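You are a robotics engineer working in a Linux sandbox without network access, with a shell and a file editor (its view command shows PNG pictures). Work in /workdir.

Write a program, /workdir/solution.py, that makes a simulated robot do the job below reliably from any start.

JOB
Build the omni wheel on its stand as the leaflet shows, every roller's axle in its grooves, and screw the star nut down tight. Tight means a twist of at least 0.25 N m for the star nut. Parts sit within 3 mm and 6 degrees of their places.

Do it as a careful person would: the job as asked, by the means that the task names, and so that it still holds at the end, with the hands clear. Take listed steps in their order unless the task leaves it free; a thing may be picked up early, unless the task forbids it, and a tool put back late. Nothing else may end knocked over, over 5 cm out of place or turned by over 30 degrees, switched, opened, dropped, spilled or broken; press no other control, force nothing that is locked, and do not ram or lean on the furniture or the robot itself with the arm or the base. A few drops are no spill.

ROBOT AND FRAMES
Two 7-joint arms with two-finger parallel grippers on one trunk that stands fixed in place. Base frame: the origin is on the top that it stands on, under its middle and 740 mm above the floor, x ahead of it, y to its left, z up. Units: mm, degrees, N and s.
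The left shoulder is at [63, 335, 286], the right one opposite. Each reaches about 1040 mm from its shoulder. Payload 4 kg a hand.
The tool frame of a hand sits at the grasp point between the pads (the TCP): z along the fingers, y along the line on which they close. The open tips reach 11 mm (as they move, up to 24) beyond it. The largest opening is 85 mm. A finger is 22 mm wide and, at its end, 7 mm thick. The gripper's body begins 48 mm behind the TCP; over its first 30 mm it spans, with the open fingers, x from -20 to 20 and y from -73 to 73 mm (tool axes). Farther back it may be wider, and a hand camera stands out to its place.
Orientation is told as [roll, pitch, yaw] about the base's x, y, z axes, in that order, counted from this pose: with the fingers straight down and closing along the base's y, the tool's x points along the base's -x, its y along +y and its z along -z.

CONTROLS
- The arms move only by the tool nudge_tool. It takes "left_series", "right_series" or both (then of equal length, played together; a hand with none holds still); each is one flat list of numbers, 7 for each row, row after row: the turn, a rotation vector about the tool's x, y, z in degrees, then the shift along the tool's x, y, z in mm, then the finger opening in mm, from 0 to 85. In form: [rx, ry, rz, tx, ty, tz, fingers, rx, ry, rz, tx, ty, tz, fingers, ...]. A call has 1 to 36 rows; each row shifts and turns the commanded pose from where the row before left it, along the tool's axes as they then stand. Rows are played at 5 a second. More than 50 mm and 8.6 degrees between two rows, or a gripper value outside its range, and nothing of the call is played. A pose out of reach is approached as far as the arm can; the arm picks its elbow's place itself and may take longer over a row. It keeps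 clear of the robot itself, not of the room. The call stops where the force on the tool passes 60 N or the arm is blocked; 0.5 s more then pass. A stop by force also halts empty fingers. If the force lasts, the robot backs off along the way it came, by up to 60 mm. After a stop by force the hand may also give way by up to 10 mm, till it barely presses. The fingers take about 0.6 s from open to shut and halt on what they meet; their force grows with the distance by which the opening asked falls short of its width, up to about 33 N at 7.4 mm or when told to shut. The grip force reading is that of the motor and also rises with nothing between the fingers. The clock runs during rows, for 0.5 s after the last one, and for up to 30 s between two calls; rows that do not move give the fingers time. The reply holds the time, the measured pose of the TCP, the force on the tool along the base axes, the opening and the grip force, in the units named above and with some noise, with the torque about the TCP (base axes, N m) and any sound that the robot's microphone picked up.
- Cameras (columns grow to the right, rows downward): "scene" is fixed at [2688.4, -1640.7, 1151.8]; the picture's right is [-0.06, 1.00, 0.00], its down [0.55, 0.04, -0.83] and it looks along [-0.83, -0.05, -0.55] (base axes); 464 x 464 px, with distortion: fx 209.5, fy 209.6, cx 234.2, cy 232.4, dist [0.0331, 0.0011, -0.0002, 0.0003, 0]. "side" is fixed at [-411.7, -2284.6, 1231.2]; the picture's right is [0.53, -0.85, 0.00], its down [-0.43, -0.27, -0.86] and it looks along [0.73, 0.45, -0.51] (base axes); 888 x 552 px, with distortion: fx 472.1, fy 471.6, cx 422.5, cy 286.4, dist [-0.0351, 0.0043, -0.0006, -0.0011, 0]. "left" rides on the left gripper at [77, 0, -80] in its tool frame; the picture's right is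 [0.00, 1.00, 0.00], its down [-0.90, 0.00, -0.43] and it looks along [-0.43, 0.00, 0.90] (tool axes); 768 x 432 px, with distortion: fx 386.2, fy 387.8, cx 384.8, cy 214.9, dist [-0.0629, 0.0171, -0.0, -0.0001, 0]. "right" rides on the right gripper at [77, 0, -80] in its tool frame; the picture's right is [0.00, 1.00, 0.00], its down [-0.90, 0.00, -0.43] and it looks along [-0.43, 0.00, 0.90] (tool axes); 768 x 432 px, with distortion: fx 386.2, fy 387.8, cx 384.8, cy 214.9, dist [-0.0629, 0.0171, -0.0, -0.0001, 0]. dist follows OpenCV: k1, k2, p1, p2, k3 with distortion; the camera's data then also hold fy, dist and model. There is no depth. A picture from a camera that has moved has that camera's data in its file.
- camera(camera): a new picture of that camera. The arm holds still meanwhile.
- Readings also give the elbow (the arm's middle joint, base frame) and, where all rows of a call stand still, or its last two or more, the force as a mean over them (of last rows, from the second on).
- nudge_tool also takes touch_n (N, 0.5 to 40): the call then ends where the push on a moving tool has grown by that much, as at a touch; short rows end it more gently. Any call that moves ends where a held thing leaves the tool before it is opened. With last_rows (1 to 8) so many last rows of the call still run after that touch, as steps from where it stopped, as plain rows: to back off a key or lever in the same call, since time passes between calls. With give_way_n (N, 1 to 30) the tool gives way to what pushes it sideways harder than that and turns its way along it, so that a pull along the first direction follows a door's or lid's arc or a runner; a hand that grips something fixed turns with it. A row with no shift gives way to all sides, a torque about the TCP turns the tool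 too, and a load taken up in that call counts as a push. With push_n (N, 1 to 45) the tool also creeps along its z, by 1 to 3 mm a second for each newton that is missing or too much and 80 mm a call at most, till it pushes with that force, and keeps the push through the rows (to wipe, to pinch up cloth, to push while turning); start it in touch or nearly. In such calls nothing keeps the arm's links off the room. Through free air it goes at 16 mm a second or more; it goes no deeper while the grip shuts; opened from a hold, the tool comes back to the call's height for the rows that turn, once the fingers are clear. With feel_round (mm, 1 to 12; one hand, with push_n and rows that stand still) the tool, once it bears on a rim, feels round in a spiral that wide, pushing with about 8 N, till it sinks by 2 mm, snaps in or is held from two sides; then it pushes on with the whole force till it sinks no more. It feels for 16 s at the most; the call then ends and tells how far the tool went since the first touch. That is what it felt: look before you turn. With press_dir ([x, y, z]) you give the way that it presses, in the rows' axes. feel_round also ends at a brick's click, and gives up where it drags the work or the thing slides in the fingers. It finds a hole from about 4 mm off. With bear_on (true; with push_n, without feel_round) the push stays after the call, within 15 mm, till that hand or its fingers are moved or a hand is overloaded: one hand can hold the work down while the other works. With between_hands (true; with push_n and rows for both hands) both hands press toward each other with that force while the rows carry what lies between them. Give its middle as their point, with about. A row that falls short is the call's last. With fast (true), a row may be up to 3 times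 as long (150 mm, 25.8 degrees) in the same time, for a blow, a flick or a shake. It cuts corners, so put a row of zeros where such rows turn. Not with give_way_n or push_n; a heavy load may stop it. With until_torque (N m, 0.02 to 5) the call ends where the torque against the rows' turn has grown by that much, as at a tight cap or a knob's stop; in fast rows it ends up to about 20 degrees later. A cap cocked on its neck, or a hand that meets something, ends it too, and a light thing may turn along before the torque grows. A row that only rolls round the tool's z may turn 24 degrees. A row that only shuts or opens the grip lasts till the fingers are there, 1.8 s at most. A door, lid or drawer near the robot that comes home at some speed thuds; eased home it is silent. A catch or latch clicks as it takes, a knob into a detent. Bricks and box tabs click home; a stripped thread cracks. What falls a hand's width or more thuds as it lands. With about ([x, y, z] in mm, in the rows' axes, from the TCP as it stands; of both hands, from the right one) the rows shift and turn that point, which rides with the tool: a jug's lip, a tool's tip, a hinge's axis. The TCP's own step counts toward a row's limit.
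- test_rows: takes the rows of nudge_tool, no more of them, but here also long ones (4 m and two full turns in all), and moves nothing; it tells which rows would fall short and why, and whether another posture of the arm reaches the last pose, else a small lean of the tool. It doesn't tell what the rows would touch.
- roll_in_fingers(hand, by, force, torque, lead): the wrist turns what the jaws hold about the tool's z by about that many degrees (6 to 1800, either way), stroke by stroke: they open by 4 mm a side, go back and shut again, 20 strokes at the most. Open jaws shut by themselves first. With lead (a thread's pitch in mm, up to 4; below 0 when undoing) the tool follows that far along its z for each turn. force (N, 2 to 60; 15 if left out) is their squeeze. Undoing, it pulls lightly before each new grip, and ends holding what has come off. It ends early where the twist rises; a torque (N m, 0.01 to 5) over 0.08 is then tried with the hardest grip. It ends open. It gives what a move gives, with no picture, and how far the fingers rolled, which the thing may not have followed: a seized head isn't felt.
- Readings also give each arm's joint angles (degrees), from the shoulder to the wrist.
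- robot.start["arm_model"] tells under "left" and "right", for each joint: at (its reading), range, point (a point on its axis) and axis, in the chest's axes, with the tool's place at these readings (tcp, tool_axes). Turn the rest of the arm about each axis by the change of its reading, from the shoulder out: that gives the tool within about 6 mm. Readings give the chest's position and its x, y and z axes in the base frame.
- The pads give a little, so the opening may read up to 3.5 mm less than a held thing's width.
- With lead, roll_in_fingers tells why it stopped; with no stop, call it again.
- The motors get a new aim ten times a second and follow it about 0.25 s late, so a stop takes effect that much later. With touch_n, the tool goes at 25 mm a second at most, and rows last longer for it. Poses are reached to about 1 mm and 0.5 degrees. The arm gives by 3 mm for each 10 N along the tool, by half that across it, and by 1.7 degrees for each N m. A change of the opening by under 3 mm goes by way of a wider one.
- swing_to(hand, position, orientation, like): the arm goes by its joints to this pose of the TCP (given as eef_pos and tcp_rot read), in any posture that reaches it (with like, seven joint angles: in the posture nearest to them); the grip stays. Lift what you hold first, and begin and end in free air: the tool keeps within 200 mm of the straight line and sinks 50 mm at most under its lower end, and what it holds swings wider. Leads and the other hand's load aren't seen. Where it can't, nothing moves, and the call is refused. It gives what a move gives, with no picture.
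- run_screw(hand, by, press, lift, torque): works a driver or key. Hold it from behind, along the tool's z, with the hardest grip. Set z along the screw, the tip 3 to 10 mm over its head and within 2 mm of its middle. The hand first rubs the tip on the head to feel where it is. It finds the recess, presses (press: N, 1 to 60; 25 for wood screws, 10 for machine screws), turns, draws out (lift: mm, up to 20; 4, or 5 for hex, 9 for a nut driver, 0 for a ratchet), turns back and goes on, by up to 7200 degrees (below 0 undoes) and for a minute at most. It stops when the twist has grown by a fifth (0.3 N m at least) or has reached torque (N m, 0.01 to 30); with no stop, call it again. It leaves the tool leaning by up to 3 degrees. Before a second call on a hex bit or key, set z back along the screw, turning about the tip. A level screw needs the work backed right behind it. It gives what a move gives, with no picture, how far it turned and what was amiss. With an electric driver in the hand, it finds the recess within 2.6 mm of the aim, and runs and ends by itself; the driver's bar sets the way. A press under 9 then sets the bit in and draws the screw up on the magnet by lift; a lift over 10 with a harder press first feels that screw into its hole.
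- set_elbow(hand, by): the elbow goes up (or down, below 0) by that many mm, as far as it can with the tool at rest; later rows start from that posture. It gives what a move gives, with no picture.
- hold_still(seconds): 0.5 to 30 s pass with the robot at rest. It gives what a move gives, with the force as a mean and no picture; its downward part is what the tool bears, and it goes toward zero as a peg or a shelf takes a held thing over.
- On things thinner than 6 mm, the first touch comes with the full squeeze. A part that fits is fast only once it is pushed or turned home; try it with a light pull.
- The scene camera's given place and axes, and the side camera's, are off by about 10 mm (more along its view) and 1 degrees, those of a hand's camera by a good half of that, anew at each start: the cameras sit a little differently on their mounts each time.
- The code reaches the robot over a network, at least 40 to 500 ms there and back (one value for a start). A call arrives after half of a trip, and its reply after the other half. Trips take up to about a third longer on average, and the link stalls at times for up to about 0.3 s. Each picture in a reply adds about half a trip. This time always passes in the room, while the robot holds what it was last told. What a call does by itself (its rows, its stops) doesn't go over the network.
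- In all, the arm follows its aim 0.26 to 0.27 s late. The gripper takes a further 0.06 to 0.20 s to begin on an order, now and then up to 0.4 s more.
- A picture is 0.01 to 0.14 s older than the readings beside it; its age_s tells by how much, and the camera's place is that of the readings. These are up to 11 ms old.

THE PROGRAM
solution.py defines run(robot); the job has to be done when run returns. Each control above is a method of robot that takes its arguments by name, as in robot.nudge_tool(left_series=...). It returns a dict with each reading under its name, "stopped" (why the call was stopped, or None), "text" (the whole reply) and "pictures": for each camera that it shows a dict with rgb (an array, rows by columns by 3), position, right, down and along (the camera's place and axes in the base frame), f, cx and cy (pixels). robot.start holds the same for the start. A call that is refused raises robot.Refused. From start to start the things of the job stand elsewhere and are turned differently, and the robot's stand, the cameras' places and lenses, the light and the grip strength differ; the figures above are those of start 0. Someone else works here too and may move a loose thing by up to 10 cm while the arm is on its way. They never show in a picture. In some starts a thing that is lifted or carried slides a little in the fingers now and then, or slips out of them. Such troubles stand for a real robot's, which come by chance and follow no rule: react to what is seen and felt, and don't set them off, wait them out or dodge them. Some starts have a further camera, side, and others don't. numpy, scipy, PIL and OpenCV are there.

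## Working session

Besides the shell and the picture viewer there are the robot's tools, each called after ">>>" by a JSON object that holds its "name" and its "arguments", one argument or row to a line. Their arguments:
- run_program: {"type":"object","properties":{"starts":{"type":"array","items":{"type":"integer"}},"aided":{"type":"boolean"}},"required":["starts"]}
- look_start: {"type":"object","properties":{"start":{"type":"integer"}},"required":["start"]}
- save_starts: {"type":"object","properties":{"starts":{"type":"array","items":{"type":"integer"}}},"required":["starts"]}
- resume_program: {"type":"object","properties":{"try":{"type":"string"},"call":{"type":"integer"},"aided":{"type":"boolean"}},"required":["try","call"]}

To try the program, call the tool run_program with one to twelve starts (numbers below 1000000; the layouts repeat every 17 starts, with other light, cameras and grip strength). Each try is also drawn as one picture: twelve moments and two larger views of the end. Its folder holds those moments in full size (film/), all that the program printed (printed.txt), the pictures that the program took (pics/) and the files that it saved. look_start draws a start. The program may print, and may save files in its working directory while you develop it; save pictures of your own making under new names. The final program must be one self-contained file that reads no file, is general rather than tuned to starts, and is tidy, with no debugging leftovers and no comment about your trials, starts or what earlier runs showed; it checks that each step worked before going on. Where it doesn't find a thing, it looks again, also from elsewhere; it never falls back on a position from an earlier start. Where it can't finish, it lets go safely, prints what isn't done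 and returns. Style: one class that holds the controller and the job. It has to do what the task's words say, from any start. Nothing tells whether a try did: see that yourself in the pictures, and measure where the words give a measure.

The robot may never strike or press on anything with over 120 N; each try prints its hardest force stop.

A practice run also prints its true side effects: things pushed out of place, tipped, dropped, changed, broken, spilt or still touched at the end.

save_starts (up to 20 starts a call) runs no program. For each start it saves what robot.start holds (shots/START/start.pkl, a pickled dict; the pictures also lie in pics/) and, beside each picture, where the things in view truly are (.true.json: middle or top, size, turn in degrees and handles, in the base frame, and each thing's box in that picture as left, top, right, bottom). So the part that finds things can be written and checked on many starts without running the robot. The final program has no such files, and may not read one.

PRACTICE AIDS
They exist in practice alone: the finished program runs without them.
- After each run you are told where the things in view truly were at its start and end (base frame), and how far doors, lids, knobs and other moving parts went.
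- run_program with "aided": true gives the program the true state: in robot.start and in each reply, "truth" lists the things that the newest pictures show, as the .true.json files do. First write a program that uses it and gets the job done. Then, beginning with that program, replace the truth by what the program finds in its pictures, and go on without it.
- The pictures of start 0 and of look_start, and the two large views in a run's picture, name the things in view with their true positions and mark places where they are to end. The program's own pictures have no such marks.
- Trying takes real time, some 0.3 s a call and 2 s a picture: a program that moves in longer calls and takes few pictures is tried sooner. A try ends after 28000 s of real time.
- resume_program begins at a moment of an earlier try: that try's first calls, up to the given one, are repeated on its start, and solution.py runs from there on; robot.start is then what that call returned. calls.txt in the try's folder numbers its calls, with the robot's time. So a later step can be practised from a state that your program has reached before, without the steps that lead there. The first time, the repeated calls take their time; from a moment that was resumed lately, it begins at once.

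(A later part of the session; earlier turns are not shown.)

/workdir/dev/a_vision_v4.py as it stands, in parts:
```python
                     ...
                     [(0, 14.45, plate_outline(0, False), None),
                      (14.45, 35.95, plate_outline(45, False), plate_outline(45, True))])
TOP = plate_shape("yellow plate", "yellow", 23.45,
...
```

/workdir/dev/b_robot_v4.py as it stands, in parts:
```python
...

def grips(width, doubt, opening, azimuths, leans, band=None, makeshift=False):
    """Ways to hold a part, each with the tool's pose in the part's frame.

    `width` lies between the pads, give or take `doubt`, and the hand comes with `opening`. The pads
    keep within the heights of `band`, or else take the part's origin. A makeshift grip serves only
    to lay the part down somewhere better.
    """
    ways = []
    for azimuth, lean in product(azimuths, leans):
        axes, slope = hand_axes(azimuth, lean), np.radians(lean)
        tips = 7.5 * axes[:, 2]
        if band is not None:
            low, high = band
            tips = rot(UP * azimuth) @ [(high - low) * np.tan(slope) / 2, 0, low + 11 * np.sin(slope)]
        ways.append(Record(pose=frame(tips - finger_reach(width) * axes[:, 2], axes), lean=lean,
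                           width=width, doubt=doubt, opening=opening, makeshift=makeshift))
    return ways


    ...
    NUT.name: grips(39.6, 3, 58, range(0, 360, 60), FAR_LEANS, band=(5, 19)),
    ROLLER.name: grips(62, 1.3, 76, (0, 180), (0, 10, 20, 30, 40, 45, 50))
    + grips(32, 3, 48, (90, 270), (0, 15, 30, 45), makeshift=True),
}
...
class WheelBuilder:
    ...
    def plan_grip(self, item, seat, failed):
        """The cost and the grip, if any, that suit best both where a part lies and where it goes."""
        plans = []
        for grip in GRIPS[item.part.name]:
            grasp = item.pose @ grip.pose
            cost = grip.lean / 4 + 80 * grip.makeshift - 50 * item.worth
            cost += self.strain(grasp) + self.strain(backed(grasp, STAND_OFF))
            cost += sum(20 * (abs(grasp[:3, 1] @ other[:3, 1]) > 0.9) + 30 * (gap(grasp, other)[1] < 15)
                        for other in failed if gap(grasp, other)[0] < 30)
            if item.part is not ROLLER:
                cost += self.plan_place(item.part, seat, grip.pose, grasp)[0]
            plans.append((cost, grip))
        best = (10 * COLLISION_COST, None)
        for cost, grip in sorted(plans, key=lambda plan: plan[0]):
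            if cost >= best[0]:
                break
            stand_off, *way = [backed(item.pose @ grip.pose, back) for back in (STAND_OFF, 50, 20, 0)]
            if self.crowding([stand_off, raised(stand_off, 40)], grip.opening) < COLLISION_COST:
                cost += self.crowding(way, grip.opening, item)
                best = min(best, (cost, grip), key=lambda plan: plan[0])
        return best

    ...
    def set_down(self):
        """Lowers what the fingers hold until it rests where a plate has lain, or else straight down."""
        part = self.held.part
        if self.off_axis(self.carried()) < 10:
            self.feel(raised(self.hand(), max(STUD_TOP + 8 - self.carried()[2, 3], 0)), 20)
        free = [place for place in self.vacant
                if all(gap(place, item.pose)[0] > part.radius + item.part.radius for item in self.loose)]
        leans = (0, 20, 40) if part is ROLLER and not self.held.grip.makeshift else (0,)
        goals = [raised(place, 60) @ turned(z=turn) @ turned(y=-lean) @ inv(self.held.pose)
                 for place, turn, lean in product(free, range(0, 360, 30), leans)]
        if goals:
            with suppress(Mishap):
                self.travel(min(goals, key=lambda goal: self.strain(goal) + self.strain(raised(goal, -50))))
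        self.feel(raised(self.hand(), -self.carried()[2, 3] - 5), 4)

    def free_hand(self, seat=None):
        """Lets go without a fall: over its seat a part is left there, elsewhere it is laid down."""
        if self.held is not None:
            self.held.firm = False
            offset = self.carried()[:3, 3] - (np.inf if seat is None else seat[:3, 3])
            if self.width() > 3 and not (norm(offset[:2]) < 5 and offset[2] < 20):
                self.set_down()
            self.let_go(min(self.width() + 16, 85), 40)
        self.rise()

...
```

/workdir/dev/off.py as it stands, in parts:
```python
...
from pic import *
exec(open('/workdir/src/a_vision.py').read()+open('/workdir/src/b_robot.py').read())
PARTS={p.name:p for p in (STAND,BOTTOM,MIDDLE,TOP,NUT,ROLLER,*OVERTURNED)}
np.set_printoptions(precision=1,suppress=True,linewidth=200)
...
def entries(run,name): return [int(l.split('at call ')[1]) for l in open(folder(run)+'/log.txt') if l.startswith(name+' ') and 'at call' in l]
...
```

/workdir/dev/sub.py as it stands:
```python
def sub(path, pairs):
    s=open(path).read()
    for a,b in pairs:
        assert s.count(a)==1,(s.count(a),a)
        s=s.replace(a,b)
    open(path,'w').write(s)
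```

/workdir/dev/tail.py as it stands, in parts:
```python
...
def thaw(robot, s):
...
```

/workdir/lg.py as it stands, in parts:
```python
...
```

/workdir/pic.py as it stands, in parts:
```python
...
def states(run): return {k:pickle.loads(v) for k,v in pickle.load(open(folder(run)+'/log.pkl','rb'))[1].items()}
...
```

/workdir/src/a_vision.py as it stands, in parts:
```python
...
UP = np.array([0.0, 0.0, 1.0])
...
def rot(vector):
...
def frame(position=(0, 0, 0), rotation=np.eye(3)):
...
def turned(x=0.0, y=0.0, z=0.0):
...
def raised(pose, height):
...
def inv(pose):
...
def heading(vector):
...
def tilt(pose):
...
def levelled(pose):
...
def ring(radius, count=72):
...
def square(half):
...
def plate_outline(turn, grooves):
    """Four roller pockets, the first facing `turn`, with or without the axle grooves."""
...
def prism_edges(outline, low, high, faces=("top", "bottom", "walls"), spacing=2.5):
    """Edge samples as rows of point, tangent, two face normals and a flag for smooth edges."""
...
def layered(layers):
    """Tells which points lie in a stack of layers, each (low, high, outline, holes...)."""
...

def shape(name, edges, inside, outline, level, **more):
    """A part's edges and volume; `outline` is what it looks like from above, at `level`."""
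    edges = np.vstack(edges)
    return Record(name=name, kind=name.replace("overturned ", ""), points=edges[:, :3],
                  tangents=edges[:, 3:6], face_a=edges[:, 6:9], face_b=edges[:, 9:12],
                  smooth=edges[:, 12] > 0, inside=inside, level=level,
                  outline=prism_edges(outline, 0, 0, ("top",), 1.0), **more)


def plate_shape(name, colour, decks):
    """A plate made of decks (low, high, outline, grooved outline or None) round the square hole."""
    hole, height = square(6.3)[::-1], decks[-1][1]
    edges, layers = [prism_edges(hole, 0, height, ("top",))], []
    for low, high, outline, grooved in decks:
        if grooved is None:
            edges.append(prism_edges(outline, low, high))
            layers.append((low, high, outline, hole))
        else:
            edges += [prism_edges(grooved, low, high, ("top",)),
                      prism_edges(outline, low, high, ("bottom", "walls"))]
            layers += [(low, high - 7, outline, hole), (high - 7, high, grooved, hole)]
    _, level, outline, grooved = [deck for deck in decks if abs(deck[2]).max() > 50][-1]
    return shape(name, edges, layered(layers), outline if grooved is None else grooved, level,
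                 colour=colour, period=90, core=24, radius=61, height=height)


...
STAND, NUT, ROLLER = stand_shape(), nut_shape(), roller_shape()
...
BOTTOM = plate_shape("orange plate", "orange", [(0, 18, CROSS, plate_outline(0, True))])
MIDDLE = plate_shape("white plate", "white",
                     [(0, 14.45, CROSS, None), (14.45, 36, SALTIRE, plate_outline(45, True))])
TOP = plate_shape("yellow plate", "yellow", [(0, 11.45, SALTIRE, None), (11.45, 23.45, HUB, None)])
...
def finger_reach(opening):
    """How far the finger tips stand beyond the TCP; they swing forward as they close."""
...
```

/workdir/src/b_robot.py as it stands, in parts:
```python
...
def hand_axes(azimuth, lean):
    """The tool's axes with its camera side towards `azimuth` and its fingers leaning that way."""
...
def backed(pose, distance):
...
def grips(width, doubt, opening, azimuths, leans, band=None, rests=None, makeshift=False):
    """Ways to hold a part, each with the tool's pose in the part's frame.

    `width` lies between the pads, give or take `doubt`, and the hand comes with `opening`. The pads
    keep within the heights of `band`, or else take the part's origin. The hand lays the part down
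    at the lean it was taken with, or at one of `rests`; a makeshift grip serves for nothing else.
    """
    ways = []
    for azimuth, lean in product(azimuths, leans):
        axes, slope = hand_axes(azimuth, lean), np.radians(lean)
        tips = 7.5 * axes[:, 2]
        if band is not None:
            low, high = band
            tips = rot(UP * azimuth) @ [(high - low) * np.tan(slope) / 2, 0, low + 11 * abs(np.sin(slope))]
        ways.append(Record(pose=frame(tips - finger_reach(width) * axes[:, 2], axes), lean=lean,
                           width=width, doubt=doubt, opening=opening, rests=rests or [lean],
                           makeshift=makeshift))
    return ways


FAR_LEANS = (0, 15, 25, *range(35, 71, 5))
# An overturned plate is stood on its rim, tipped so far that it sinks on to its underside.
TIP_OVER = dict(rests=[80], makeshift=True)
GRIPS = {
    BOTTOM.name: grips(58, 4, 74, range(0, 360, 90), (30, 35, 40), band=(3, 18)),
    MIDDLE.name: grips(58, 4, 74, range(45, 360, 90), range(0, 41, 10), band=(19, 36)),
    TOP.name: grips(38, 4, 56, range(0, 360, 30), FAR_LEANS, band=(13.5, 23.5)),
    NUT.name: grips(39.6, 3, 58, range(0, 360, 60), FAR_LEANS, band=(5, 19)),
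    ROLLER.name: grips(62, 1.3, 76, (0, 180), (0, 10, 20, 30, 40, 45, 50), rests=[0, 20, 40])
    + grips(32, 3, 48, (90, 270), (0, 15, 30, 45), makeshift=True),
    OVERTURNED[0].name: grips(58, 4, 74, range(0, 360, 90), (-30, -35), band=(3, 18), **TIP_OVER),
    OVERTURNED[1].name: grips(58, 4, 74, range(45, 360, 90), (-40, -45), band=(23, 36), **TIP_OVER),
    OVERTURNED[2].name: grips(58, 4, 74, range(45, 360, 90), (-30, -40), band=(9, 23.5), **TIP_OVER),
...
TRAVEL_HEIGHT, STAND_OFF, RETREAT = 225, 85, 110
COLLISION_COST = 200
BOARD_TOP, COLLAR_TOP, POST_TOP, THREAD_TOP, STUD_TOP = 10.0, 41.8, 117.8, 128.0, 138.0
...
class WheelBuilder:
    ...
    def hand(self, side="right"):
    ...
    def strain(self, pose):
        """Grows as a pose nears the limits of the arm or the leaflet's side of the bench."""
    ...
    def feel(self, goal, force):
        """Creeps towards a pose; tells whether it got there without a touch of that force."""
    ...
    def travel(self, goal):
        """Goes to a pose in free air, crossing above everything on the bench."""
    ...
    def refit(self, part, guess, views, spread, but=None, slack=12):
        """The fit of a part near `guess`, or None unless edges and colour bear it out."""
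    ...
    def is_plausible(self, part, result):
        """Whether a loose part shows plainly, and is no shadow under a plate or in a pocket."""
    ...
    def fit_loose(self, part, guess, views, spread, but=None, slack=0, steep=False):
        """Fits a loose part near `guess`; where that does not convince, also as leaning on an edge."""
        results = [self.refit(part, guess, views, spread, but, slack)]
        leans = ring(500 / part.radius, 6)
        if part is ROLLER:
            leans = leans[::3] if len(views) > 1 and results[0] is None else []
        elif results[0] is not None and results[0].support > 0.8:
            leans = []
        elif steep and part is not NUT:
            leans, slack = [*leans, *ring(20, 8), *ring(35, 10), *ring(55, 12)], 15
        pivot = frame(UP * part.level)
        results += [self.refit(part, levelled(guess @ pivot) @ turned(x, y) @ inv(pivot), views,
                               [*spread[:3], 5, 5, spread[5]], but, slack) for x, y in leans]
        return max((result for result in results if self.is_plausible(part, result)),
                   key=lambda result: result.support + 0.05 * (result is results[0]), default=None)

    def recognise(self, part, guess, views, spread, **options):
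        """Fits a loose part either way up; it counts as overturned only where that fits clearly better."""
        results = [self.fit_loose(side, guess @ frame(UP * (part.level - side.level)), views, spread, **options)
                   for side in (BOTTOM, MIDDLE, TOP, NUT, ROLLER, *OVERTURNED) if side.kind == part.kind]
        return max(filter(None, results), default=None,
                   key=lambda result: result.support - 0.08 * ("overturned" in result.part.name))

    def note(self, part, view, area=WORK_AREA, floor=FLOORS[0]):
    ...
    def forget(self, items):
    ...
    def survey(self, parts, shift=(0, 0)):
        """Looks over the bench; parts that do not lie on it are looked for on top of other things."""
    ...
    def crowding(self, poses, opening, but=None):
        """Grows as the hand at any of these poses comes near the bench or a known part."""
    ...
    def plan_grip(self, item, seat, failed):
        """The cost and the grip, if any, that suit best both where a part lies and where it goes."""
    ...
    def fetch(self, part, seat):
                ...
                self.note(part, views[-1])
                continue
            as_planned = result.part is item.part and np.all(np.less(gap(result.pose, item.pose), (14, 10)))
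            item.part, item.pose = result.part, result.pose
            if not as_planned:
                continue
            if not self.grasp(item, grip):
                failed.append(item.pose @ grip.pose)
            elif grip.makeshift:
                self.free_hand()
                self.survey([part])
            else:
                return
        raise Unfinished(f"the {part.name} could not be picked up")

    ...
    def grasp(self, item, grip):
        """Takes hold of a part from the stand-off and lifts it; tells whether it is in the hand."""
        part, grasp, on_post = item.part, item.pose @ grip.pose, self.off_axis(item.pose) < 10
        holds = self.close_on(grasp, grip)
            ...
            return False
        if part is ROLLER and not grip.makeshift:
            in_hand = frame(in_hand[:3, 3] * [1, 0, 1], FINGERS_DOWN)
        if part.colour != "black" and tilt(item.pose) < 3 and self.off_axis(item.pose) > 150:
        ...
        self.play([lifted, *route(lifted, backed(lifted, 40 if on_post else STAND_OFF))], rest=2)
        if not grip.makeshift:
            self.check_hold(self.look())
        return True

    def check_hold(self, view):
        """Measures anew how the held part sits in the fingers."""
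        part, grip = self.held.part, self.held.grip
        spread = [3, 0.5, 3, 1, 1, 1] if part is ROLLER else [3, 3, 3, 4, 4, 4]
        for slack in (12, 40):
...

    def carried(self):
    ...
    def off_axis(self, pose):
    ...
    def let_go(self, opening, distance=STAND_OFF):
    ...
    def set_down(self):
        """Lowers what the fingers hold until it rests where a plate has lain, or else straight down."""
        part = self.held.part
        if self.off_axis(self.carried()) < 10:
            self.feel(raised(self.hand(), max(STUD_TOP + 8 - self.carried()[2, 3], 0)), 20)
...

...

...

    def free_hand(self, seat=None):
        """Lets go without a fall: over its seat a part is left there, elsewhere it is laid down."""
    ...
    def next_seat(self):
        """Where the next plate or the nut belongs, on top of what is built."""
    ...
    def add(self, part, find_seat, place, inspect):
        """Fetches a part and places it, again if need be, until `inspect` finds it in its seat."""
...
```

>>> {"name": "run_program", "arguments": {
  "starts": [1,6],
  "aided": true
}}

```text
start 1: the program ran to its end; ended at 540 s after 173 calls; force stops 0; side effects: none; picture: runs/025_start1/film.png
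truly, at the start (base frame, mm): wheel stand middle [513.0, -94.0, 69.0], turned -164.0 degrees; rubber roller middle [210.0, -123.0, 29.0], turned -4.0 degrees; rubber roller middle [206.0, -183.0, 29.0], turned -4.0 degrees; rubber roller middle [202.0, -243.0, 29.0], turned -4.0 degrees; rubber roller middle [199.0, -303.0, 29.0], turned -4.0 degrees; rubber roller middle [312.0, -129.0, 29.0], turned -4.0 degrees; rubber roller middle [308.0, -189.0, 29.0], turned -4.0 degrees; rubber roller middle [304.0, -249.0, 29.0], turned -4.0 degrees; rubber roller middle [301.0, -309.0, 29.0], turned -4.0 degrees; wheel plate middle [492.0, -312.0, 9.0], turned 25.0 degrees; wheel plate middle [679.0, -307.0, 28.0], turned -39.0 degrees; wheel plate middle [891.0, -242.0, 22.0], turned -115.0 degrees; star nut middle [702.0, -29.0, 14.0], turned -91.0 degrees; omni wheel leaflet middle [436.0, 124.0, 133.0], turned 5.0 degrees; omni wheel parts board middle [770.0, -188.0, 5.0], turned 0.0 degrees
truly, at the end (base frame, mm): wheel stand middle [513.0, -94.0, 69.0], turned -164.0 degrees; rubber roller middle [210.0, -123.0, 29.0], turned -4.0 degrees; rubber roller middle [206.0, -183.0, 29.0], turned -4.0 degrees; rubber roller middle [202.0, -243.0, 29.0], turned -4.0 degrees; rubber roller middle [199.0, -303.0, 29.0], turned -4.0 degrees; rubber roller middle [312.0, -129.0, 29.0], turned -4.0 degrees; rubber roller middle [308.0, -189.0, 29.0], turned -4.0 degrees; rubber roller middle [304.0, -249.0, 29.0], turned -4.0 degrees; rubber roller middle [301.0, -309.0, 29.0], turned -4.0 degrees; wheel plate middle [558.0, -42.0, 24.0], turned 49.0 degrees; wheel plate middle [679.0, -307.0, 28.0], turned -39.0 degrees; wheel plate middle [891.0, -242.0, 22.0],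 turned -115.0 degrees; star nut middle [702.0, -29.0, 14.0], turned -91.0 degrees; omni wheel leaflet middle [436.0, 124.0, 133.0], turned 5.0 degrees; omni wheel parts board middle [770.0, -188.0, 5.0], turned 0.0 degrees; omni wheel parts board middle [255.0, -215.0, 16.0], turned -4.0 degrees
Stopped because the orange plate could not be picked up. Not done: the orange plate, the lower rollers, the white plate, the upper rollers, the yellow plate, putting the star nut on, tightening the star nut.
calls 173 real 818 cpu 140

start 6: the program ran to its end; ended at 755 s after 270 calls; force stops 0; side effects: none; picture: runs/025_start6/film.png
truly, at the start (base frame, mm): wheel stand middle [498.0, -121.0, 69.0], turned 164.0 degrees; rubber roller middle [185.0, -101.0, 29.0], turned 7.0 degrees; rubber roller middle [192.0, -161.0, 29.0], turned 7.0 degrees; rubber roller middle [199.0, -220.0, 29.0], turned 7.0 degrees; rubber roller middle [206.0, -280.0, 29.0], turned 7.0 degrees; rubber roller middle [286.0, -89.0, 29.0], turned 7.0 degrees; rubber roller middle [293.0, -149.0, 29.0], turned 7.0 degrees; rubber roller middle [300.0, -208.0, 29.0], turned 7.0 degrees; rubber roller middle [307.0, -268.0, 29.0], turned 7.0 degrees; wheel plate middle [749.0, -325.0, 19.0], turned -114.0 degrees; wheel plate middle [719.0, -117.0, 28.0], turned -10.0 degrees; wheel plate middle [882.0, -62.0, 22.0], turned 78.0 degrees; star nut middle [539.0, -251.0, 10.0], turned 176.0 degrees; omni wheel leaflet middle [530.0, 153.0, 133.0], turned 18.0 degrees; omni wheel parts board middle [246.0, -184.0, 16.0], turned 7.0 degrees
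truly, at the end (base frame, mm): wheel stand middle [498.0, -121.0, 69.0], turned 164.0 degrees; rubber roller middle [185.0, -101.0, 29.0], turned 7.0 degrees; rubber roller middle [192.0, -161.0, 29.0], turned 7.0 degrees; rubber roller middle [199.0, -220.0, 29.0], turned 7.0 degrees; rubber roller middle [206.0, -280.0, 29.0], turned 7.0 degrees; rubber roller middle [286.0, -89.0, 29.0], turned 7.0 degrees; rubber roller middle [293.0, -149.0, 29.0], turned 7.0 degrees; rubber roller middle [300.0, -208.0, 29.0], turned 7.0 degrees; rubber roller middle [307.0, -268.0, 29.0], turned 7.0 degrees; wheel plate middle [498.0, -121.0, 51.0], turned -107.0 degrees; wheel plate middle [498.0, -121.0, 78.0], turned -107.0 degrees; wheel plate middle [499.0, -121.0, 108.0], turned -16.0 degrees; star nut middle [539.0, -251.0, 10.0], turned 176.0 degrees; omni wheel leaflet middle [530.0, 153.0, 133.0], turned 18.0 degrees; omni wheel parts board middle [246.0, -184.0, 16.0], turned 7.0 degrees; omni wheel parts board middle [788.0, -196.0, 5.0], turned -4.0 degrees
truly, parts that move: brown mailer left inner wall turns from 90 (shut) to 0 (open) degrees: 0 at the start, 0 to 0 on the way, 0 at the end
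calls 266 real 1304 cpu 274
```

```bash
cd /workdir; for s in 1 6; do echo == $s; grep -E "^!!|^TRUTH|^grasp|Error" runs/025_start$s/log.txt | cut -c1-150; done; python3 sm.py 025 | grep -v '^!!' | cut -c1-200
```

```text
== 1
grasp ['orange plate', ''] at call 39
grasp -> True
!! OVERTURNED orange plate (call 52)
TRUTH [([693.0, -243.0, 212.0], 80), ([679.0, -307.0, 28.0], 0), ([891.0, -242.0, 22.0], 0)]
grasp ['orange plate', ''] at call 68
grasp -> False
grasp ['orange plate', ''] at call 73
grasp -> False
grasp ['orange plate', ''] at call 80
grasp -> False
grasp ['orange plate', ''] at call 87
grasp -> False
grasp ['orange plate', ''] at call 94
grasp -> False
grasp ['orange plate', ''] at call 101
grasp -> False
grasp ['orange plate', ''] at call 108
grasp -> False
grasp ['orange plate', ''] at call 115
grasp -> False
grasp ['orange plate', ''] at call 122
grasp -> False
grasp ['orange plate', ''] at call 129
grasp -> False
grasp ['orange plate', ''] at call 136
grasp -> False
grasp ['orange plate', ''] at call 141
grasp -> False
grasp ['orange plate', ''] at call 148
grasp -> False
grasp ['orange plate', ''] at call 155
grasp -> False
grasp ['orange plate', ''] at call 162
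grasp -> False
grasp ['orange plate', ''] at call 169
grasp -> False
!! Unfinished the orange plate could not be picked up (call 172)
== 6
grasp ['orange plate', ''] at call 39
grasp -> True
!! OVERTURNED orange plate (call 55)
TRUTH [([645.0, -350.0, 213.0], 91), ([719.0, -117.0, 28.0], 0), ([882.0, -62.0, 22.0], 0)]
grasp ['orange plate', ''] at call 71
grasp -> True
grasp ['white plate', ''] at call 128
grasp -> True
!! OVERTURNED white plate (call 144)
TRUTH [([498.0, -120.0, 51.0], 0), ([713.0, -305.0, 28.0], 180), ([882.0, -62.0, 22.0], 0)]
grasp ['overturned white plate', ''] at call 160
grasp -> True
!! Refused swing_to it found no way there; nothing moved {'hand': 'right', 'position': [748.3123963618152, -325.3829096636408, 225.0], 'orientation': 
!! Refused swing_to it found no way there; nothing moved {'hand': 'right', 'position': [713.2061981809077, -289.5414548318204, 263.75], 'orientation':
!! put down 174
TRUTH [([498.0, -120.0, 51.0], 0), ([699.0, -276.0, 28.0], 0), ([882.0, -62.0, 22.0], 0)]
grasp ['white plate', ''] at call 187
grasp -> True
grasp ['yellow plate', ''] at call 215
grasp -> True
!! Refused swing_to it found no way there; nothing moved {'hand': 'right', 'position': [633.1214018654177, -97.15349836043558, 225.0], 'orientation': 
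!! Refused swing_to it found no way there; nothing moved {'hand': 'right', 'position': [737.5607009327089, -92.27674918021779, 264.15], 'orientation':
!! OVERTURNED yellow plate (call 228)
TRUTH [([498.0, -120.0, 51.0], 0), ([498.0, -121.0, 78.0], 0), ([627.0, -215.0, 216.0], 80)]
grasp ['yellow plate', ''] at call 244
grasp -> True
== 025_start1 press 
1  nudge1 [487.1 -458.2 345.8] F[-0.1 -0.3 0.6] [24 27 67 79 -25 90 -140] 
54 follow_stand  swing0 [479.4 -93.4 325.7] F[-0.4 -0.1 0.5]  ['heard: thud']
grasp -> False
grasp -> False
grasp -> False
grasp -> False
grasp -> False
grasp -> False
grasp -> False
grasp -> False
grasp -> False
grasp -> False
grasp -> False
grasp -> False
grasp -> False
grasp -> False
grasp -> False
grasp -> False
== 025_start6 press 
1  nudge1 [478.1 -550.1 249.2] F[-0.2 -0.8 0.2] [-6 27 33 86 -15 72 -138] 
57 follow_stand  swing0 [464.3 -121.2 325.6] F[0.5 -0.6 -0.8]  ['heard: thud']
222 set_down  nudge20 [800.8 -90.2 237.1] F[-0.4 0.0 -0.6]  ['right hand out of reach approached as far as the arm can: row 8 (row 8: joint 4 at its end (1 is at the sho
```

View /workdir/runs/025_start1/film.png

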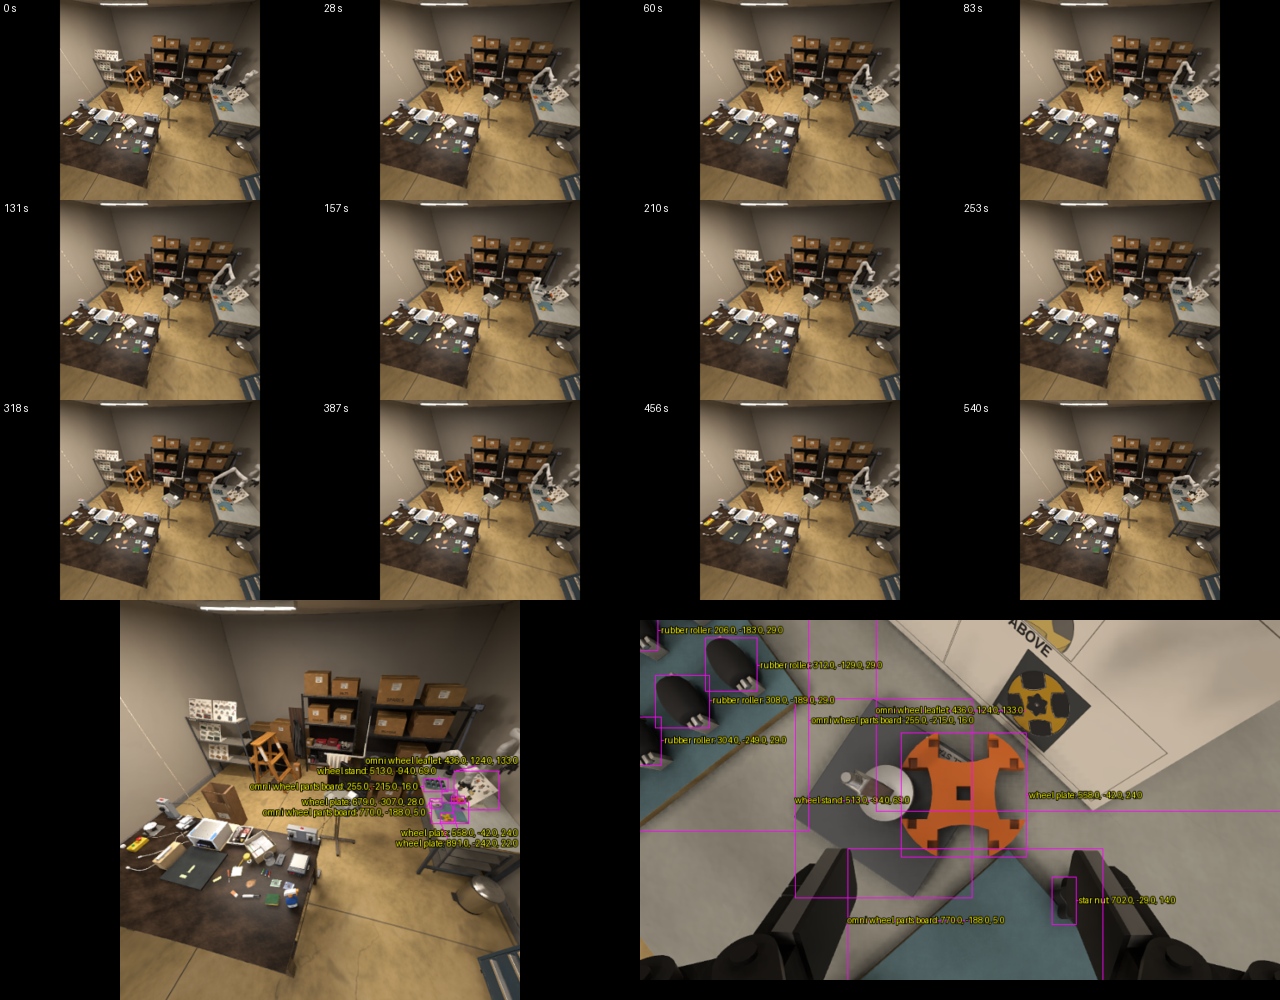

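```bash
cd /workdir; python3 lg.py 025_start1 65 96 | cut -c1-170 | grep -v "fit " | head -50; grep -E "fit orange" runs/025_start1/log.txt | tail -4;  S=0.6 python3 pic.py 025_start1 68 73 80 87
```

```text
add_plate [orange plate] at call 65
fetch [orange plate ] at call 65
 66 swing0 t235.2 [593.8 -73.7 224.4] [0.2 30.1 -41.4] F[0.0 -0.2 -0.4] w85.1
 67 nudge6 t237.1 [592.1 -73.6 116.2] [0.0 30.7 -41.5] F[0.3 -0.5 0.6] w73.7
grasp [orange plate ] at call 68
 69 nudge3 {touch_n: 6} t242.3 [566.9 -50.5 53.1] [0.0 30.1 -41.4] F[0.7 0.0 0.3] w73.7 stopped in row 3 (right hand): the force on the tool changed by as much as was ask
 70 nudge3 t243.6 [566.9 -51.2 53.0] [0.0 30.1 -41.6] F[0.7 0.7 2.5] w73.7
 71 nudge4 t245.2 [593.1 -71.8 112.5] [0.1 29.7 -41.4] F[-0.3 0.5 0.1] w73.7
grasp -> False
 72 nudge4 t247.3 [594.7 -73.9 112.6] [0.0 29.8 -41.4] F[-0.4 0.0 -1.0] w73.7
grasp [orange plate ] at call 73
 74 nudge2 {touch_n: 6} t252.4 [568.8 -50.4 51.7] [-0.5 30.1 -41.6] F[0.1 0.5 1.0] w73.7 stopped in row 2 (right hand): the force on the tool changed by as much as was as
 75 nudge3 t253.8 [568.5 -50.9 51.5] [-0.6 30.0 -41.6] F[2.8 0.2 1.7] w73.7
 76 nudge4 t255.5 [592.0 -73.4 109.2] [0.3 30.1 -41.5] F[-0.3 0.2 0.6] w73.7
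grasp -> False
 77 nudge3 t257.2 [593.0 -72.5 227.5] [0.3 30.0 -41.6] F[0.5 -0.1 0.3] w73.7
 78 swing0 t269.5 [522.0 -9.8 225.0] [0.3 30.0 138.8] F[-0.7 -0.9 0.4] w73.7
 79 nudge6 t271.4 [522.1 -13.4 113.8] [0.0 30.3 138.6] F[-0.1 0.1 -0.4] w73.7
grasp [orange plate ] at call 80
 81 nudge2 {touch_n: 6} t276.5 [550.0 -32.8 51.8] [-0.3 29.9 138.3] F[1.1 -0.1 0.6] w73.7 stopped in row 2 (right hand): the force on the tool changed by as much as was a
 82 nudge3 t278.2 [549.8 -32.8 51.9] [-0.3 29.9 138.4] F[0.7 0.7 0.9] w73.7
 83 nudge4 t279.7 [521.8 -8.5 113.8] [0.1 29.9 138.3] F[0.3 0.0 0.0] w73.7
grasp -> False
 84 nudge3 t281.6 [522.9 -9.9 224.8] [0.1 29.8 138.3] F[-1.4 -0.9 -0.2] w73.7
 85 swing0 t293.9 [593.5 -74.7 224.8] [0.0 30.2 -41.7] F[0.2 0.6 -0.4] w73.7
 86 nudge6 t295.9 [593.9 -76.6 113.8] [0.2 30.1 -41.1] F[-0.4 0.0 0.1] w73.7
grasp [orange plate ] at call 87
 88 nudge3 {touch_n: 6} t300.8 [568.4 -48.3 51.3] [0.1 30.1 -41.1] F[1.0 1.6 0.3] w73.7 stopped in row 3 (right hand): the force on the tool changed by as much as was ask
 89 nudge3 t302.2 [568.3 -49.0 51.1] [0.0 30.0 -41.6] F[2.0 -0.6 2.2] w73.7
 90 nudge4 t303.8 [591.0 -72.0 114.6] [0.0 30.0 -41.6] F[-0.5 0.1 -0.1] w73.7
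grasp -> False
 91 nudge3 t305.7 [592.0 -70.8 226.6] [0.0 29.9 -41.6] F[0.2 1.1 -0.4] w73.7
 92 swing0 t318.0 [521.8 -10.3 224.9] [0.2 30.0 138.7] F[-0.1 -0.3 -0.7] w73.7
 93 nudge6 t320.0 [524.2 -7.9 114.1] [-0.4 30.0 138.3] F[-0.3 0.3 -1.0] w73.7
grasp [orange plate ] at call 94
 95 nudge2 {touch_n: 6} t325.0 [548.2 -33.9 52.9] [0.1 29.7 138.4] F[-1.0 0.6 0.9] w74.6 stopped in row 2 (right hand): the force on the tool changed by as much as was as
 96 nudge3 t326.4 [548.0 -33.5 52.9] [-0.1 29.8 138.4] F[-0.3 -0.1 0.4] w73.9
    fit orange plate [557.8 -41.5  14.3] h48.5 t0.1 d[ 0.3  0.5 -0.1][-0.2 -0.1  0. ] s0.98
    fit orange plate [557.5 -41.9  14.3] h48.5 t0.2 d[-0.5  0.   0.1][ 0.2 -0.2 -0. ] s0.97
    fit orange plate [557.9 -41.9  14.4] h48.5 t0.1 d[ 0.3 -0.4  0.1][-0.1  0.2 -0. ] s0.96
    fit orange plate [557.7 -41.5  14.4] h48.5 t0.1 d[0.1 0.4 0. ][-0.2 -0.1  0. ] s0.99
```

View /workdir/view/a.png

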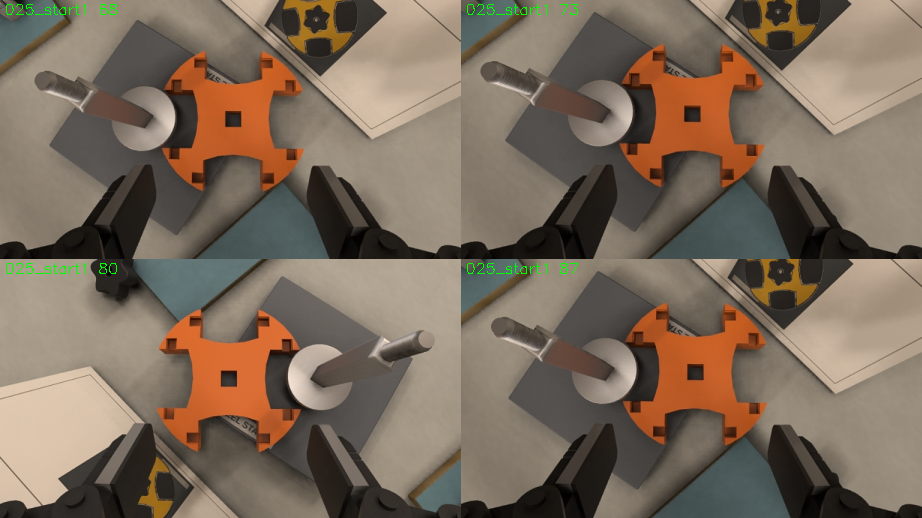

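```bash
cd /workdir; cp dev/a_vision_v4.py src/a_vision.py; cp dev/b_robot_v4.py src/b_robot.py
sed -i 's/,\*OVERTURNED)/)/' dev/off.py; sed -i 's/, \*OVERTURNED)/)/' dev/tail.py
python3 - <<'EOF'
import sys; sys.path.insert(0,'dev')
from sub import sub
sub('src/a_vision.py',[
('''def shape(name, edges, inside, outline, level, **more):
    """A part's edges and volume; `outline` is what it looks like from above, at `level`."""
    edges = np.vstack(edges)
    return Record(name=name, points=edges[:, :3], tangents=edges[:, 3:6], face_a=edges[:, 6:9],
                  face_b=edges[:, 9:12], smooth=edges[:, 12] > 0, inside=inside, level=level,
                  outline=prism_edges(outline, 0, 0, ("top",), 1.0), **more)


def plate_shape(name, colour, height, decks):
    """A plate made of decks (low, high, outline, grooved outline or None) round the square hole."""
    hole = square(6.3)[::-1]
    edges, layers = [prism_edges(hole, 0, height, ("top",))], []
''','''def shape(name, edges, inside, outline, level, flips=(), **more):
    """A part's edges and volume; `outline` is what it looks like from above, at `level`.

    Its `sides` are the part as it should lie and, for a plate, overturned with the same outline on top.
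    """
    edges = np.vstack(edges)
    return Record(name=name, points=edges[:, :3], tangents=edges[:, 3:6], face_a=edges[:, 6:9],
                  face_b=edges[:, 9:12], smooth=edges[:, 12] > 0, inside=inside, level=level,
                  outline=prism_edges(outline, 0, 0, ("top",), 1.0), sides=[frame(), *flips], **more)


def plate_shape(name, colour, height, decks, stagger=0):
    """A plate made of decks (low, high, outline, grooved outline or None) round the square hole."""
    hole = square(6.3)[::-1]
    edges, layers = [prism_edges(hole, 0, height, ("top", "bottom"))], []
'''),
('''    return shape(name, edges, layered(layers), outline if grooved is None else grooved, level,
                 colour=colour, period=90, core=24, radius=61, height=height)''',
'''    flip = frame(UP * level) @ turned(z=stagger) @ turned(x=180)
    return shape(name, edges, layered(layers), outline if grooved is None else grooved, level, [flip],
                 colour=colour, period=90, core=24, radius=61, height=height)'''),
('''(14.45, 35.95, plate_outline(45, False), plate_outline(45, True))])''','''(14.45, 35.95, plate_outline(45, False), plate_outline(45, True))], stagger=45)'''),
])
sub('src/b_robot.py',[
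('''def grips(width, doubt, opening, azimuths, leans, band=None, makeshift=False):
    """Ways to hold a part, each with the tool's pose in the part's frame.

    `width` lies between the pads, give or take `doubt`, and the hand comes with `opening`. The pads
    keep within the heights of `band`, or else take the part's origin. A makeshift grip serves only
    to lay the part down somewhere better.
    """''','''def grips(width, doubt, opening, azimuths, leans, band=None, side=frame(), detours=0, tips_by=(0,)):
    """Ways to hold a part that lies on one `side`, each with the tool's pose in the part's frame.

    `width` lies between the pads, give or take `doubt`, and the hand comes with `opening`. The pads
    keep within the heights of `band`, or else take the part's origin. With `detours`, the part has
    to be laid down and taken anew that many times; to lay it down, the hand leans further by `tips_by`.
    """'''),
('''            tips = rot(UP * azimuth) @ [(high - low) * np.tan(slope) / 2, 0, low + 11 * np.sin(slope)]
        ways.append(Record(pose=frame(tips - finger_reach(width) * axes[:, 2], axes), lean=lean,
                           width=width, doubt=doubt, opening=opening, makeshift=makeshift))
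    return ways
''','''            tips = rot(UP * azimuth) @ [(high - low) * np.tan(slope) / 2, 0, low + 11 * abs(np.sin(slope))]
        ways.append(Record(pose=side @ frame(tips - finger_reach(width) * axes[:, 2], axes), lean=lean,
                           width=width, doubt=doubt, opening=opening, detours=detours, tips_by=tips_by))
    return ways


def righting_grips(plate, first_azimuth, band):
    """An overturned plate is stood on its rim to be taken from the other side, or first moved clear."""
    pockets, overturned = range(first_azimuth, 360, 90), plate.sides[1]
    return (grips(58, 4, 74, pockets, (-30, -35), band, overturned, detours=1, tips_by=(90,))
            + grips(58, 4, 74, pockets, (0, 15, 30), band, overturned, detours=2))
'''),
('''    BOTTOM.name: grips(58, 4, 74, range(0, 360, 90), (30, 35, 40), band=(3, 18)),
    MIDDLE.name: grips(58, 4, 74, range(45, 360, 90), range(0, 41, 10), band=(19, 36)),
    TOP.name: grips(38, 4, 56, range(0, 360, 30), FAR_LEANS, band=(13.5, 23.5)),
''','''    BOTTOM.name: grips(58, 4, 74, range(0, 360, 90), (30, 35, 40), band=(3, 18))
    + grips(58, 4, 74, range(0, 360, 90), (0, 15), band=(3, 18), detours=1)
    + righting_grips(BOTTOM, 0, band=(3, 18)),
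    MIDDLE.name: grips(58, 4, 74, range(45, 360, 90), range(0, 41, 10), band=(19, 36))
    + righting_grips(MIDDLE, 45, band=(23, 36)),
    TOP.name: grips(38, 4, 56, range(0, 360, 30), FAR_LEANS, band=(13.5, 23.5))
    + righting_grips(TOP, 45, band=(-3, 11.5)),
'''),
('''(0, 10, 20, 30, 40, 45, 50))
    + grips(32, 3, 48, (90, 270), (0, 15, 30, 45), makeshift=True),''','''(0, 10, 20, 30, 40, 45, 50), tips_by=(0, 20, 40))
    + grips(32, 3, 48, (90, 270), (0, 15, 30, 45), detours=1),'''),
('''        """Fits a loose part near `guess`; where that does not convince, also as leaning on an edge."""
        results = [self.refit(part, guess, views, spread, but, slack)]
        leans = ring(500 / part.radius, 6)
        if part is ROLLER:
            leans = leans[::3] if len(views) > 1 and results[0] is None else []
        elif results[0] is not None and results[0].support > 0.8:
            leans = []
        elif steep and part is not NUT:
            leans = [*leans, *ring(20, 8), *ring(35, 10)]
        pivot = frame(UP * part.level)
        results += [self.refit(part, levelled(guess @ pivot) @ turned(x, y) @ inv(pivot), views,
                               [*spread[:3], 5, 5, spread[5]], but, slack) for x, y in leans]
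        return max((result for result in results if self.is_plausible(part, result)),
                   key=lambda result: result.support + 0.05 * (result is results[0]), default=None)
''','''        """Fits a loose part near `guess`; where that does not convince, also as leaning on an edge.

        A plate counts as seen from its underside only where that fits clearly better.
        """
        plain = [self.refit(part, guess @ side, views, spread, but, slack) for side in part.sides]
        leans = ring(500 / part.radius, 6)
        if part is ROLLER:
            leans = leans[::3] if len(views) > 1 and not any(plain) else []
        elif any(result.support > 0.8 for result in filter(None, plain)):
            leans = []
        elif steep and part is not NUT:
            leans, slack = [*leans, *ring(20, 8), *ring(35, 10), *ring(55, 12)], 15
        pivot = frame(UP * part.level)
        level = levelled(min((guess @ side for side in part.sides), key=tilt) @ pivot)
        leaning = [self.refit(part, level @ turned(x, y) @ inv(pivot) @ side, views,
                              [*spread[:3], 5, 5, spread[5]], but, slack)
                   for (x, y), side in product(leans, part.sides)]
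        scored = [(result.support + bonus - 0.08 * ((inv(result.pose) @ views[-1].pose)[2, 3] < 0), result)
                  for results, bonus in ((plain, 0.05), (leaning, 0)) for result in results
                  if self.is_plausible(part, result)]
        return max(scored, key=lambda entry: entry[0], default=(0, None))[1]
'''),
('''            cost = grip.lean / 4 + 80 * grip.makeshift - 50 * item.worth''','''            cost = abs(grip.lean) / 4 + DETOUR_COST * grip.detours - 50 * item.worth'''),
('''COLLISION_COST = 200''','''COLLISION_COST, DETOUR_COST = 200, 120'''),
('''            if item.part is not ROLLER:
                cost += self.plan_place''','''            if item.part is not ROLLER and not grip.detours:
                cost += self.plan_place'''),
('''            elif grip.makeshift:
                self.free_hand()
                self.survey([part])
''','''            elif grip.detours:
                self.free_hand()
'''),
('''        if part is ROLLER and not grip.makeshift:
            in_hand''','''        if part is ROLLER and not grip.detours:
            in_hand'''),
('''        if not grip.makeshift:
            self.check_hold''','''        if not grip.detours:
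            self.check_hold'''),
('''        leans = (0, 20, 40) if part is ROLLER and not self.held.grip.makeshift else (0,)
        goals = [raised(place, 60) @ turned(z=turn) @ turned(y=-lean) @ inv(self.held.pose)
                 for place, turn, lean in product(free, range(0, 360, 30), leans)]
        if goals:
            with suppress(Mishap):
                self.travel(min(goals, key=lambda goal: self.strain(goal) + self.strain(raised(goal, -50))))
        self.feel(raised(self.hand(), -self.carried()[2, 3] - 5), 4)
''','''        goals = [frame(place[:3, 3] + UP * 95, hand_axes(azimuth, grip.lean + further))
                 for place, azimuth, further in product(free, range(0, 360, 15), grip.tips_by)]

        def cost(goal):
            low = raised(goal, -35)
            way = [low, backed(low, STAND_OFF)]
            again = [low @ self.held.pose @ other.pose for other in GRIPS[part.name] if not other.detours]
            return (sum(map(self.strain, way)) + self.crowding(way, self.width())
                    + min((self.strain(pose) for pose in again if tilt(pose) > 115), default=0))

        if goals:
            with suppress(Mishap):
                self.travel(min(goals, key=cost))
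        self.feel(raised(self.hand(), -self.carried()[2, 3] - 5), 4)
        self.loose.append(Record(part=part, pose=self.carried(), worth=1))
'''),
('''        part = self.held.part
        if self.off_axis(self.carried()) < 10:''','''        part, grip = self.held.part, self.held.grip
        if self.off_axis(self.carried()) < 10:'''),
('''            self.let_go(min(self.width() + 16, 85), 40)''','''            self.let_go(min(self.width() + 16, 85))'''),
])
EOF
cat > dev/o13.py <<'EOF'
from off import *
import glob
seen=set()
for f in sorted(glob.glob('runs/023_*'))+sorted(glob.glob('runs/024_*'))+sorted(glob.glob('runs/015_*')):
    run=f[5:]; lay=int(run.split('start')[1])%17
    if lay in seen: continue
    seen.add(lay); S=states(run); b=thaw(S[entries(run,'fetch')[0]]); row=[]
    for part in (BOTTOM,MIDDLE,TOP):
        item=[i for i in b.loose if i.part is part][0]; item.worth=0; G=GRIPS[part.name]
        c=[]
        for sel in (lambda g:not g.detours, lambda g:g.detours):
            GRIPS[part.name]=[g for g in G if sel(g)]; c.append(int(b.plan_grip(item,b.next_seat(),[])[0]))
        GRIPS[part.name]=G; row.append(c)
    # righting at the orange plate's place
    item=[i for i in b.loose if i.part is BOTTOM][0]; b.forget([item]); place=levelled(item.pose)
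    for part in (BOTTOM,MIDDLE,TOP):
        grip=[g for g in GRIPS[part.name] if g.tips_by==(90,)][0]; hp=inv(grip.pose); t=time.time()
        def cost(goal):
            low=raised(goal,-35); way=[low,backed(low,STAND_OFF)]
            again=[low@hp@o.pose for o in GRIPS[part.name] if not o.detours]
            return sum(map(b.strain,way))+b.crowding(way,58)+min((b.strain(p) for p in again if tilt(p)>115),default=0)
        g=min([frame(place[:3,3]+UP*95,hand_axes(a,grip.lean+90)) for a in range(0,360,15)],key=cost); t=time.time()-t
        pose=g@hp; pose=raised(pose,place[2,3]+(61 if part is MIDDLE else 56.3)-pose[2,3])
        c,gr=b.plan_grip(Record(part=part,pose=pose,worth=0),b.next_seat(),[])
        row.append((round(tilt(pose)),round(heading(g[:3,0])),int(cost(g)),int(c),gr and (gr.lean,gr.detours),round(t,1)))
    print(lay,place[:2,3],*row,flush=True)
EOF
python3 dev/o13.py
```

```text
0 [ 666.7 -272.5] [7, 120] [2, 2000] [9, 2000] (90, 90, 1, 127, (-30, 1), 0.6) (90, -75, 0, 11, (40, 0), 0.6) (90, 90, 0, 13, (50, 0), 1.4)
1 [ 491.5 -312.1] [7, 120] [0, 2000] [9, 2000] (90, 105, 0, 9, (35, 0), 0.3) (90, 105, 0, 127, (-30, 1), 0.4) (90, 105, 0, 11, (40, 0), 1.3)
2 [ 490.  -273.4] [7, 120] [0, 2000] [6, 2000] (90, 105, 0, 11, (40, 0), 0.7) (90, 105, 0, 128, (-30, 1), 0.7) (90, 105, 0, 11, (40, 0), 1.5)
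4 [ 676.5 -312.4] [7, 120] [2, 2000] [68, 2000] (90, 90, 1, 128, (-35, 1), 0.3) (90, 75, 0, 127, (-30, 1), 0.4) (90, 75, 0, 15, (55, 0), 0.8)
6 [ 749.6 -325.8] [8, 123] [2, 2000] [10, 2000] (90, 90, 181944, 2000, None, 0.7) (90, -75, 15, 127, (-30, 1), 0.7) (90, 75, 0, 20, (70, 0), 1.5)
7 [ 504.6 -312.1] [7, 120] [5, 2000] [0, 2000] (90, -105, 0, 10, (35, 0), 0.6) (90, -105, 0, 127, (-30, 1), 0.7) (90, -105, 0, 10, (40, 0), 1.5)
8 [ 611.6 -294.9] [7, 120] [2, 2000] [11, 2000] (90, 90, 0, 8, (30, 0), 0.6) (90, -75, 0, 19, (40, 0), 0.6) (90, 90, 0, 11, (40, 0), 1.2)
9 [ 710.4 -311.4] [7, 120] [2, 2000] [10, 2000] (90, 90, 351, 263, (-35, 1), 0.5) (90, 75, 0, 127, (-30, 1), 0.5) (90, 75, 0, 22, (65, 0), 1.4)
11 [ 736.  -295.8] [7, 123] [2, 2000] [10, 2000] (90, 90, 60146, 2000, None, 0.6) (90, -75, 5, 11, (40, 0), 0.6) (90, 75, 0, 16, (55, 0), 1.2)
13 [ 738.2 -284.4] [35, 123] [0, 2000] [11, 2000] (90, 90, 85049, 2000, None, 0.6) (90, -75, 40, 12, (40, 0), 0.6) (90, 75, 0, 18, (65, 0), 1.2)
15 [ 691.8 -300.9] [7, 120] [0, 2000] [9, 2000] (90, 90, 62, 132, (-35, 1), 0.6) (90, 75, 0, 127, (-30, 1), 0.6) (90, 75, 0, 16, (60, 0), 1.0)
16 [ 721.6 -333.7] [7, 120] [2, 2000] [9, 2000] (90, 90, 36853, 2000, None, 0.5) (90, 75, 0, 127, (-30, 1), 0.4) (90, 75, 0, 17, (65, 0), 0.7)
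10 [ 701.2 -239.9] [9, 120] [2, 2000] [18, 2000] (90, -75, 4050, 129, (-35, 1), 0.6) (90, 90, 0, 127, (-30, 1), 0.6) (90, 90, 0, 13, (50, 0), 1.3)
12 [ 672.6 -290.4] [7, 120] [0, 2000] [6, 2000] (90, 90, 0, 127, (-30, 1), 0.6) (90, -75, 0, 12, (40, 0), 0.5) (90, 90, 0, 10, (35, 0), 1.2)
14 [ 715.6 -263.3] [166, 120] [0, 2000] [10, 2000] (90, 90, 15291, 154, (-35, 1), 0.5) (90, -75, 2, 12, (40, 0), 0.6) (90, 75, 0, 25, (60, 0), 0.9)
5 [ 689.3 -332.5] [7, 120] [2, 2000] [9, 2000] (90, 90, 137, 182, (-35, 1), 0.4) (90, 75, 0, 127, (-30, 1), 0.3) (90, 75, 0, 15, (55, 0), 0.7)
3 [ 680.7 -291.8] [7, 120] [0, 2000] [6, 2000] (90, 90, 6, 127, (-30, 1), 0.3) (90, 75, 0, 127, (-30, 1), 0.3) (90, 75, 0, 22, (65, 0), 0.9)
```

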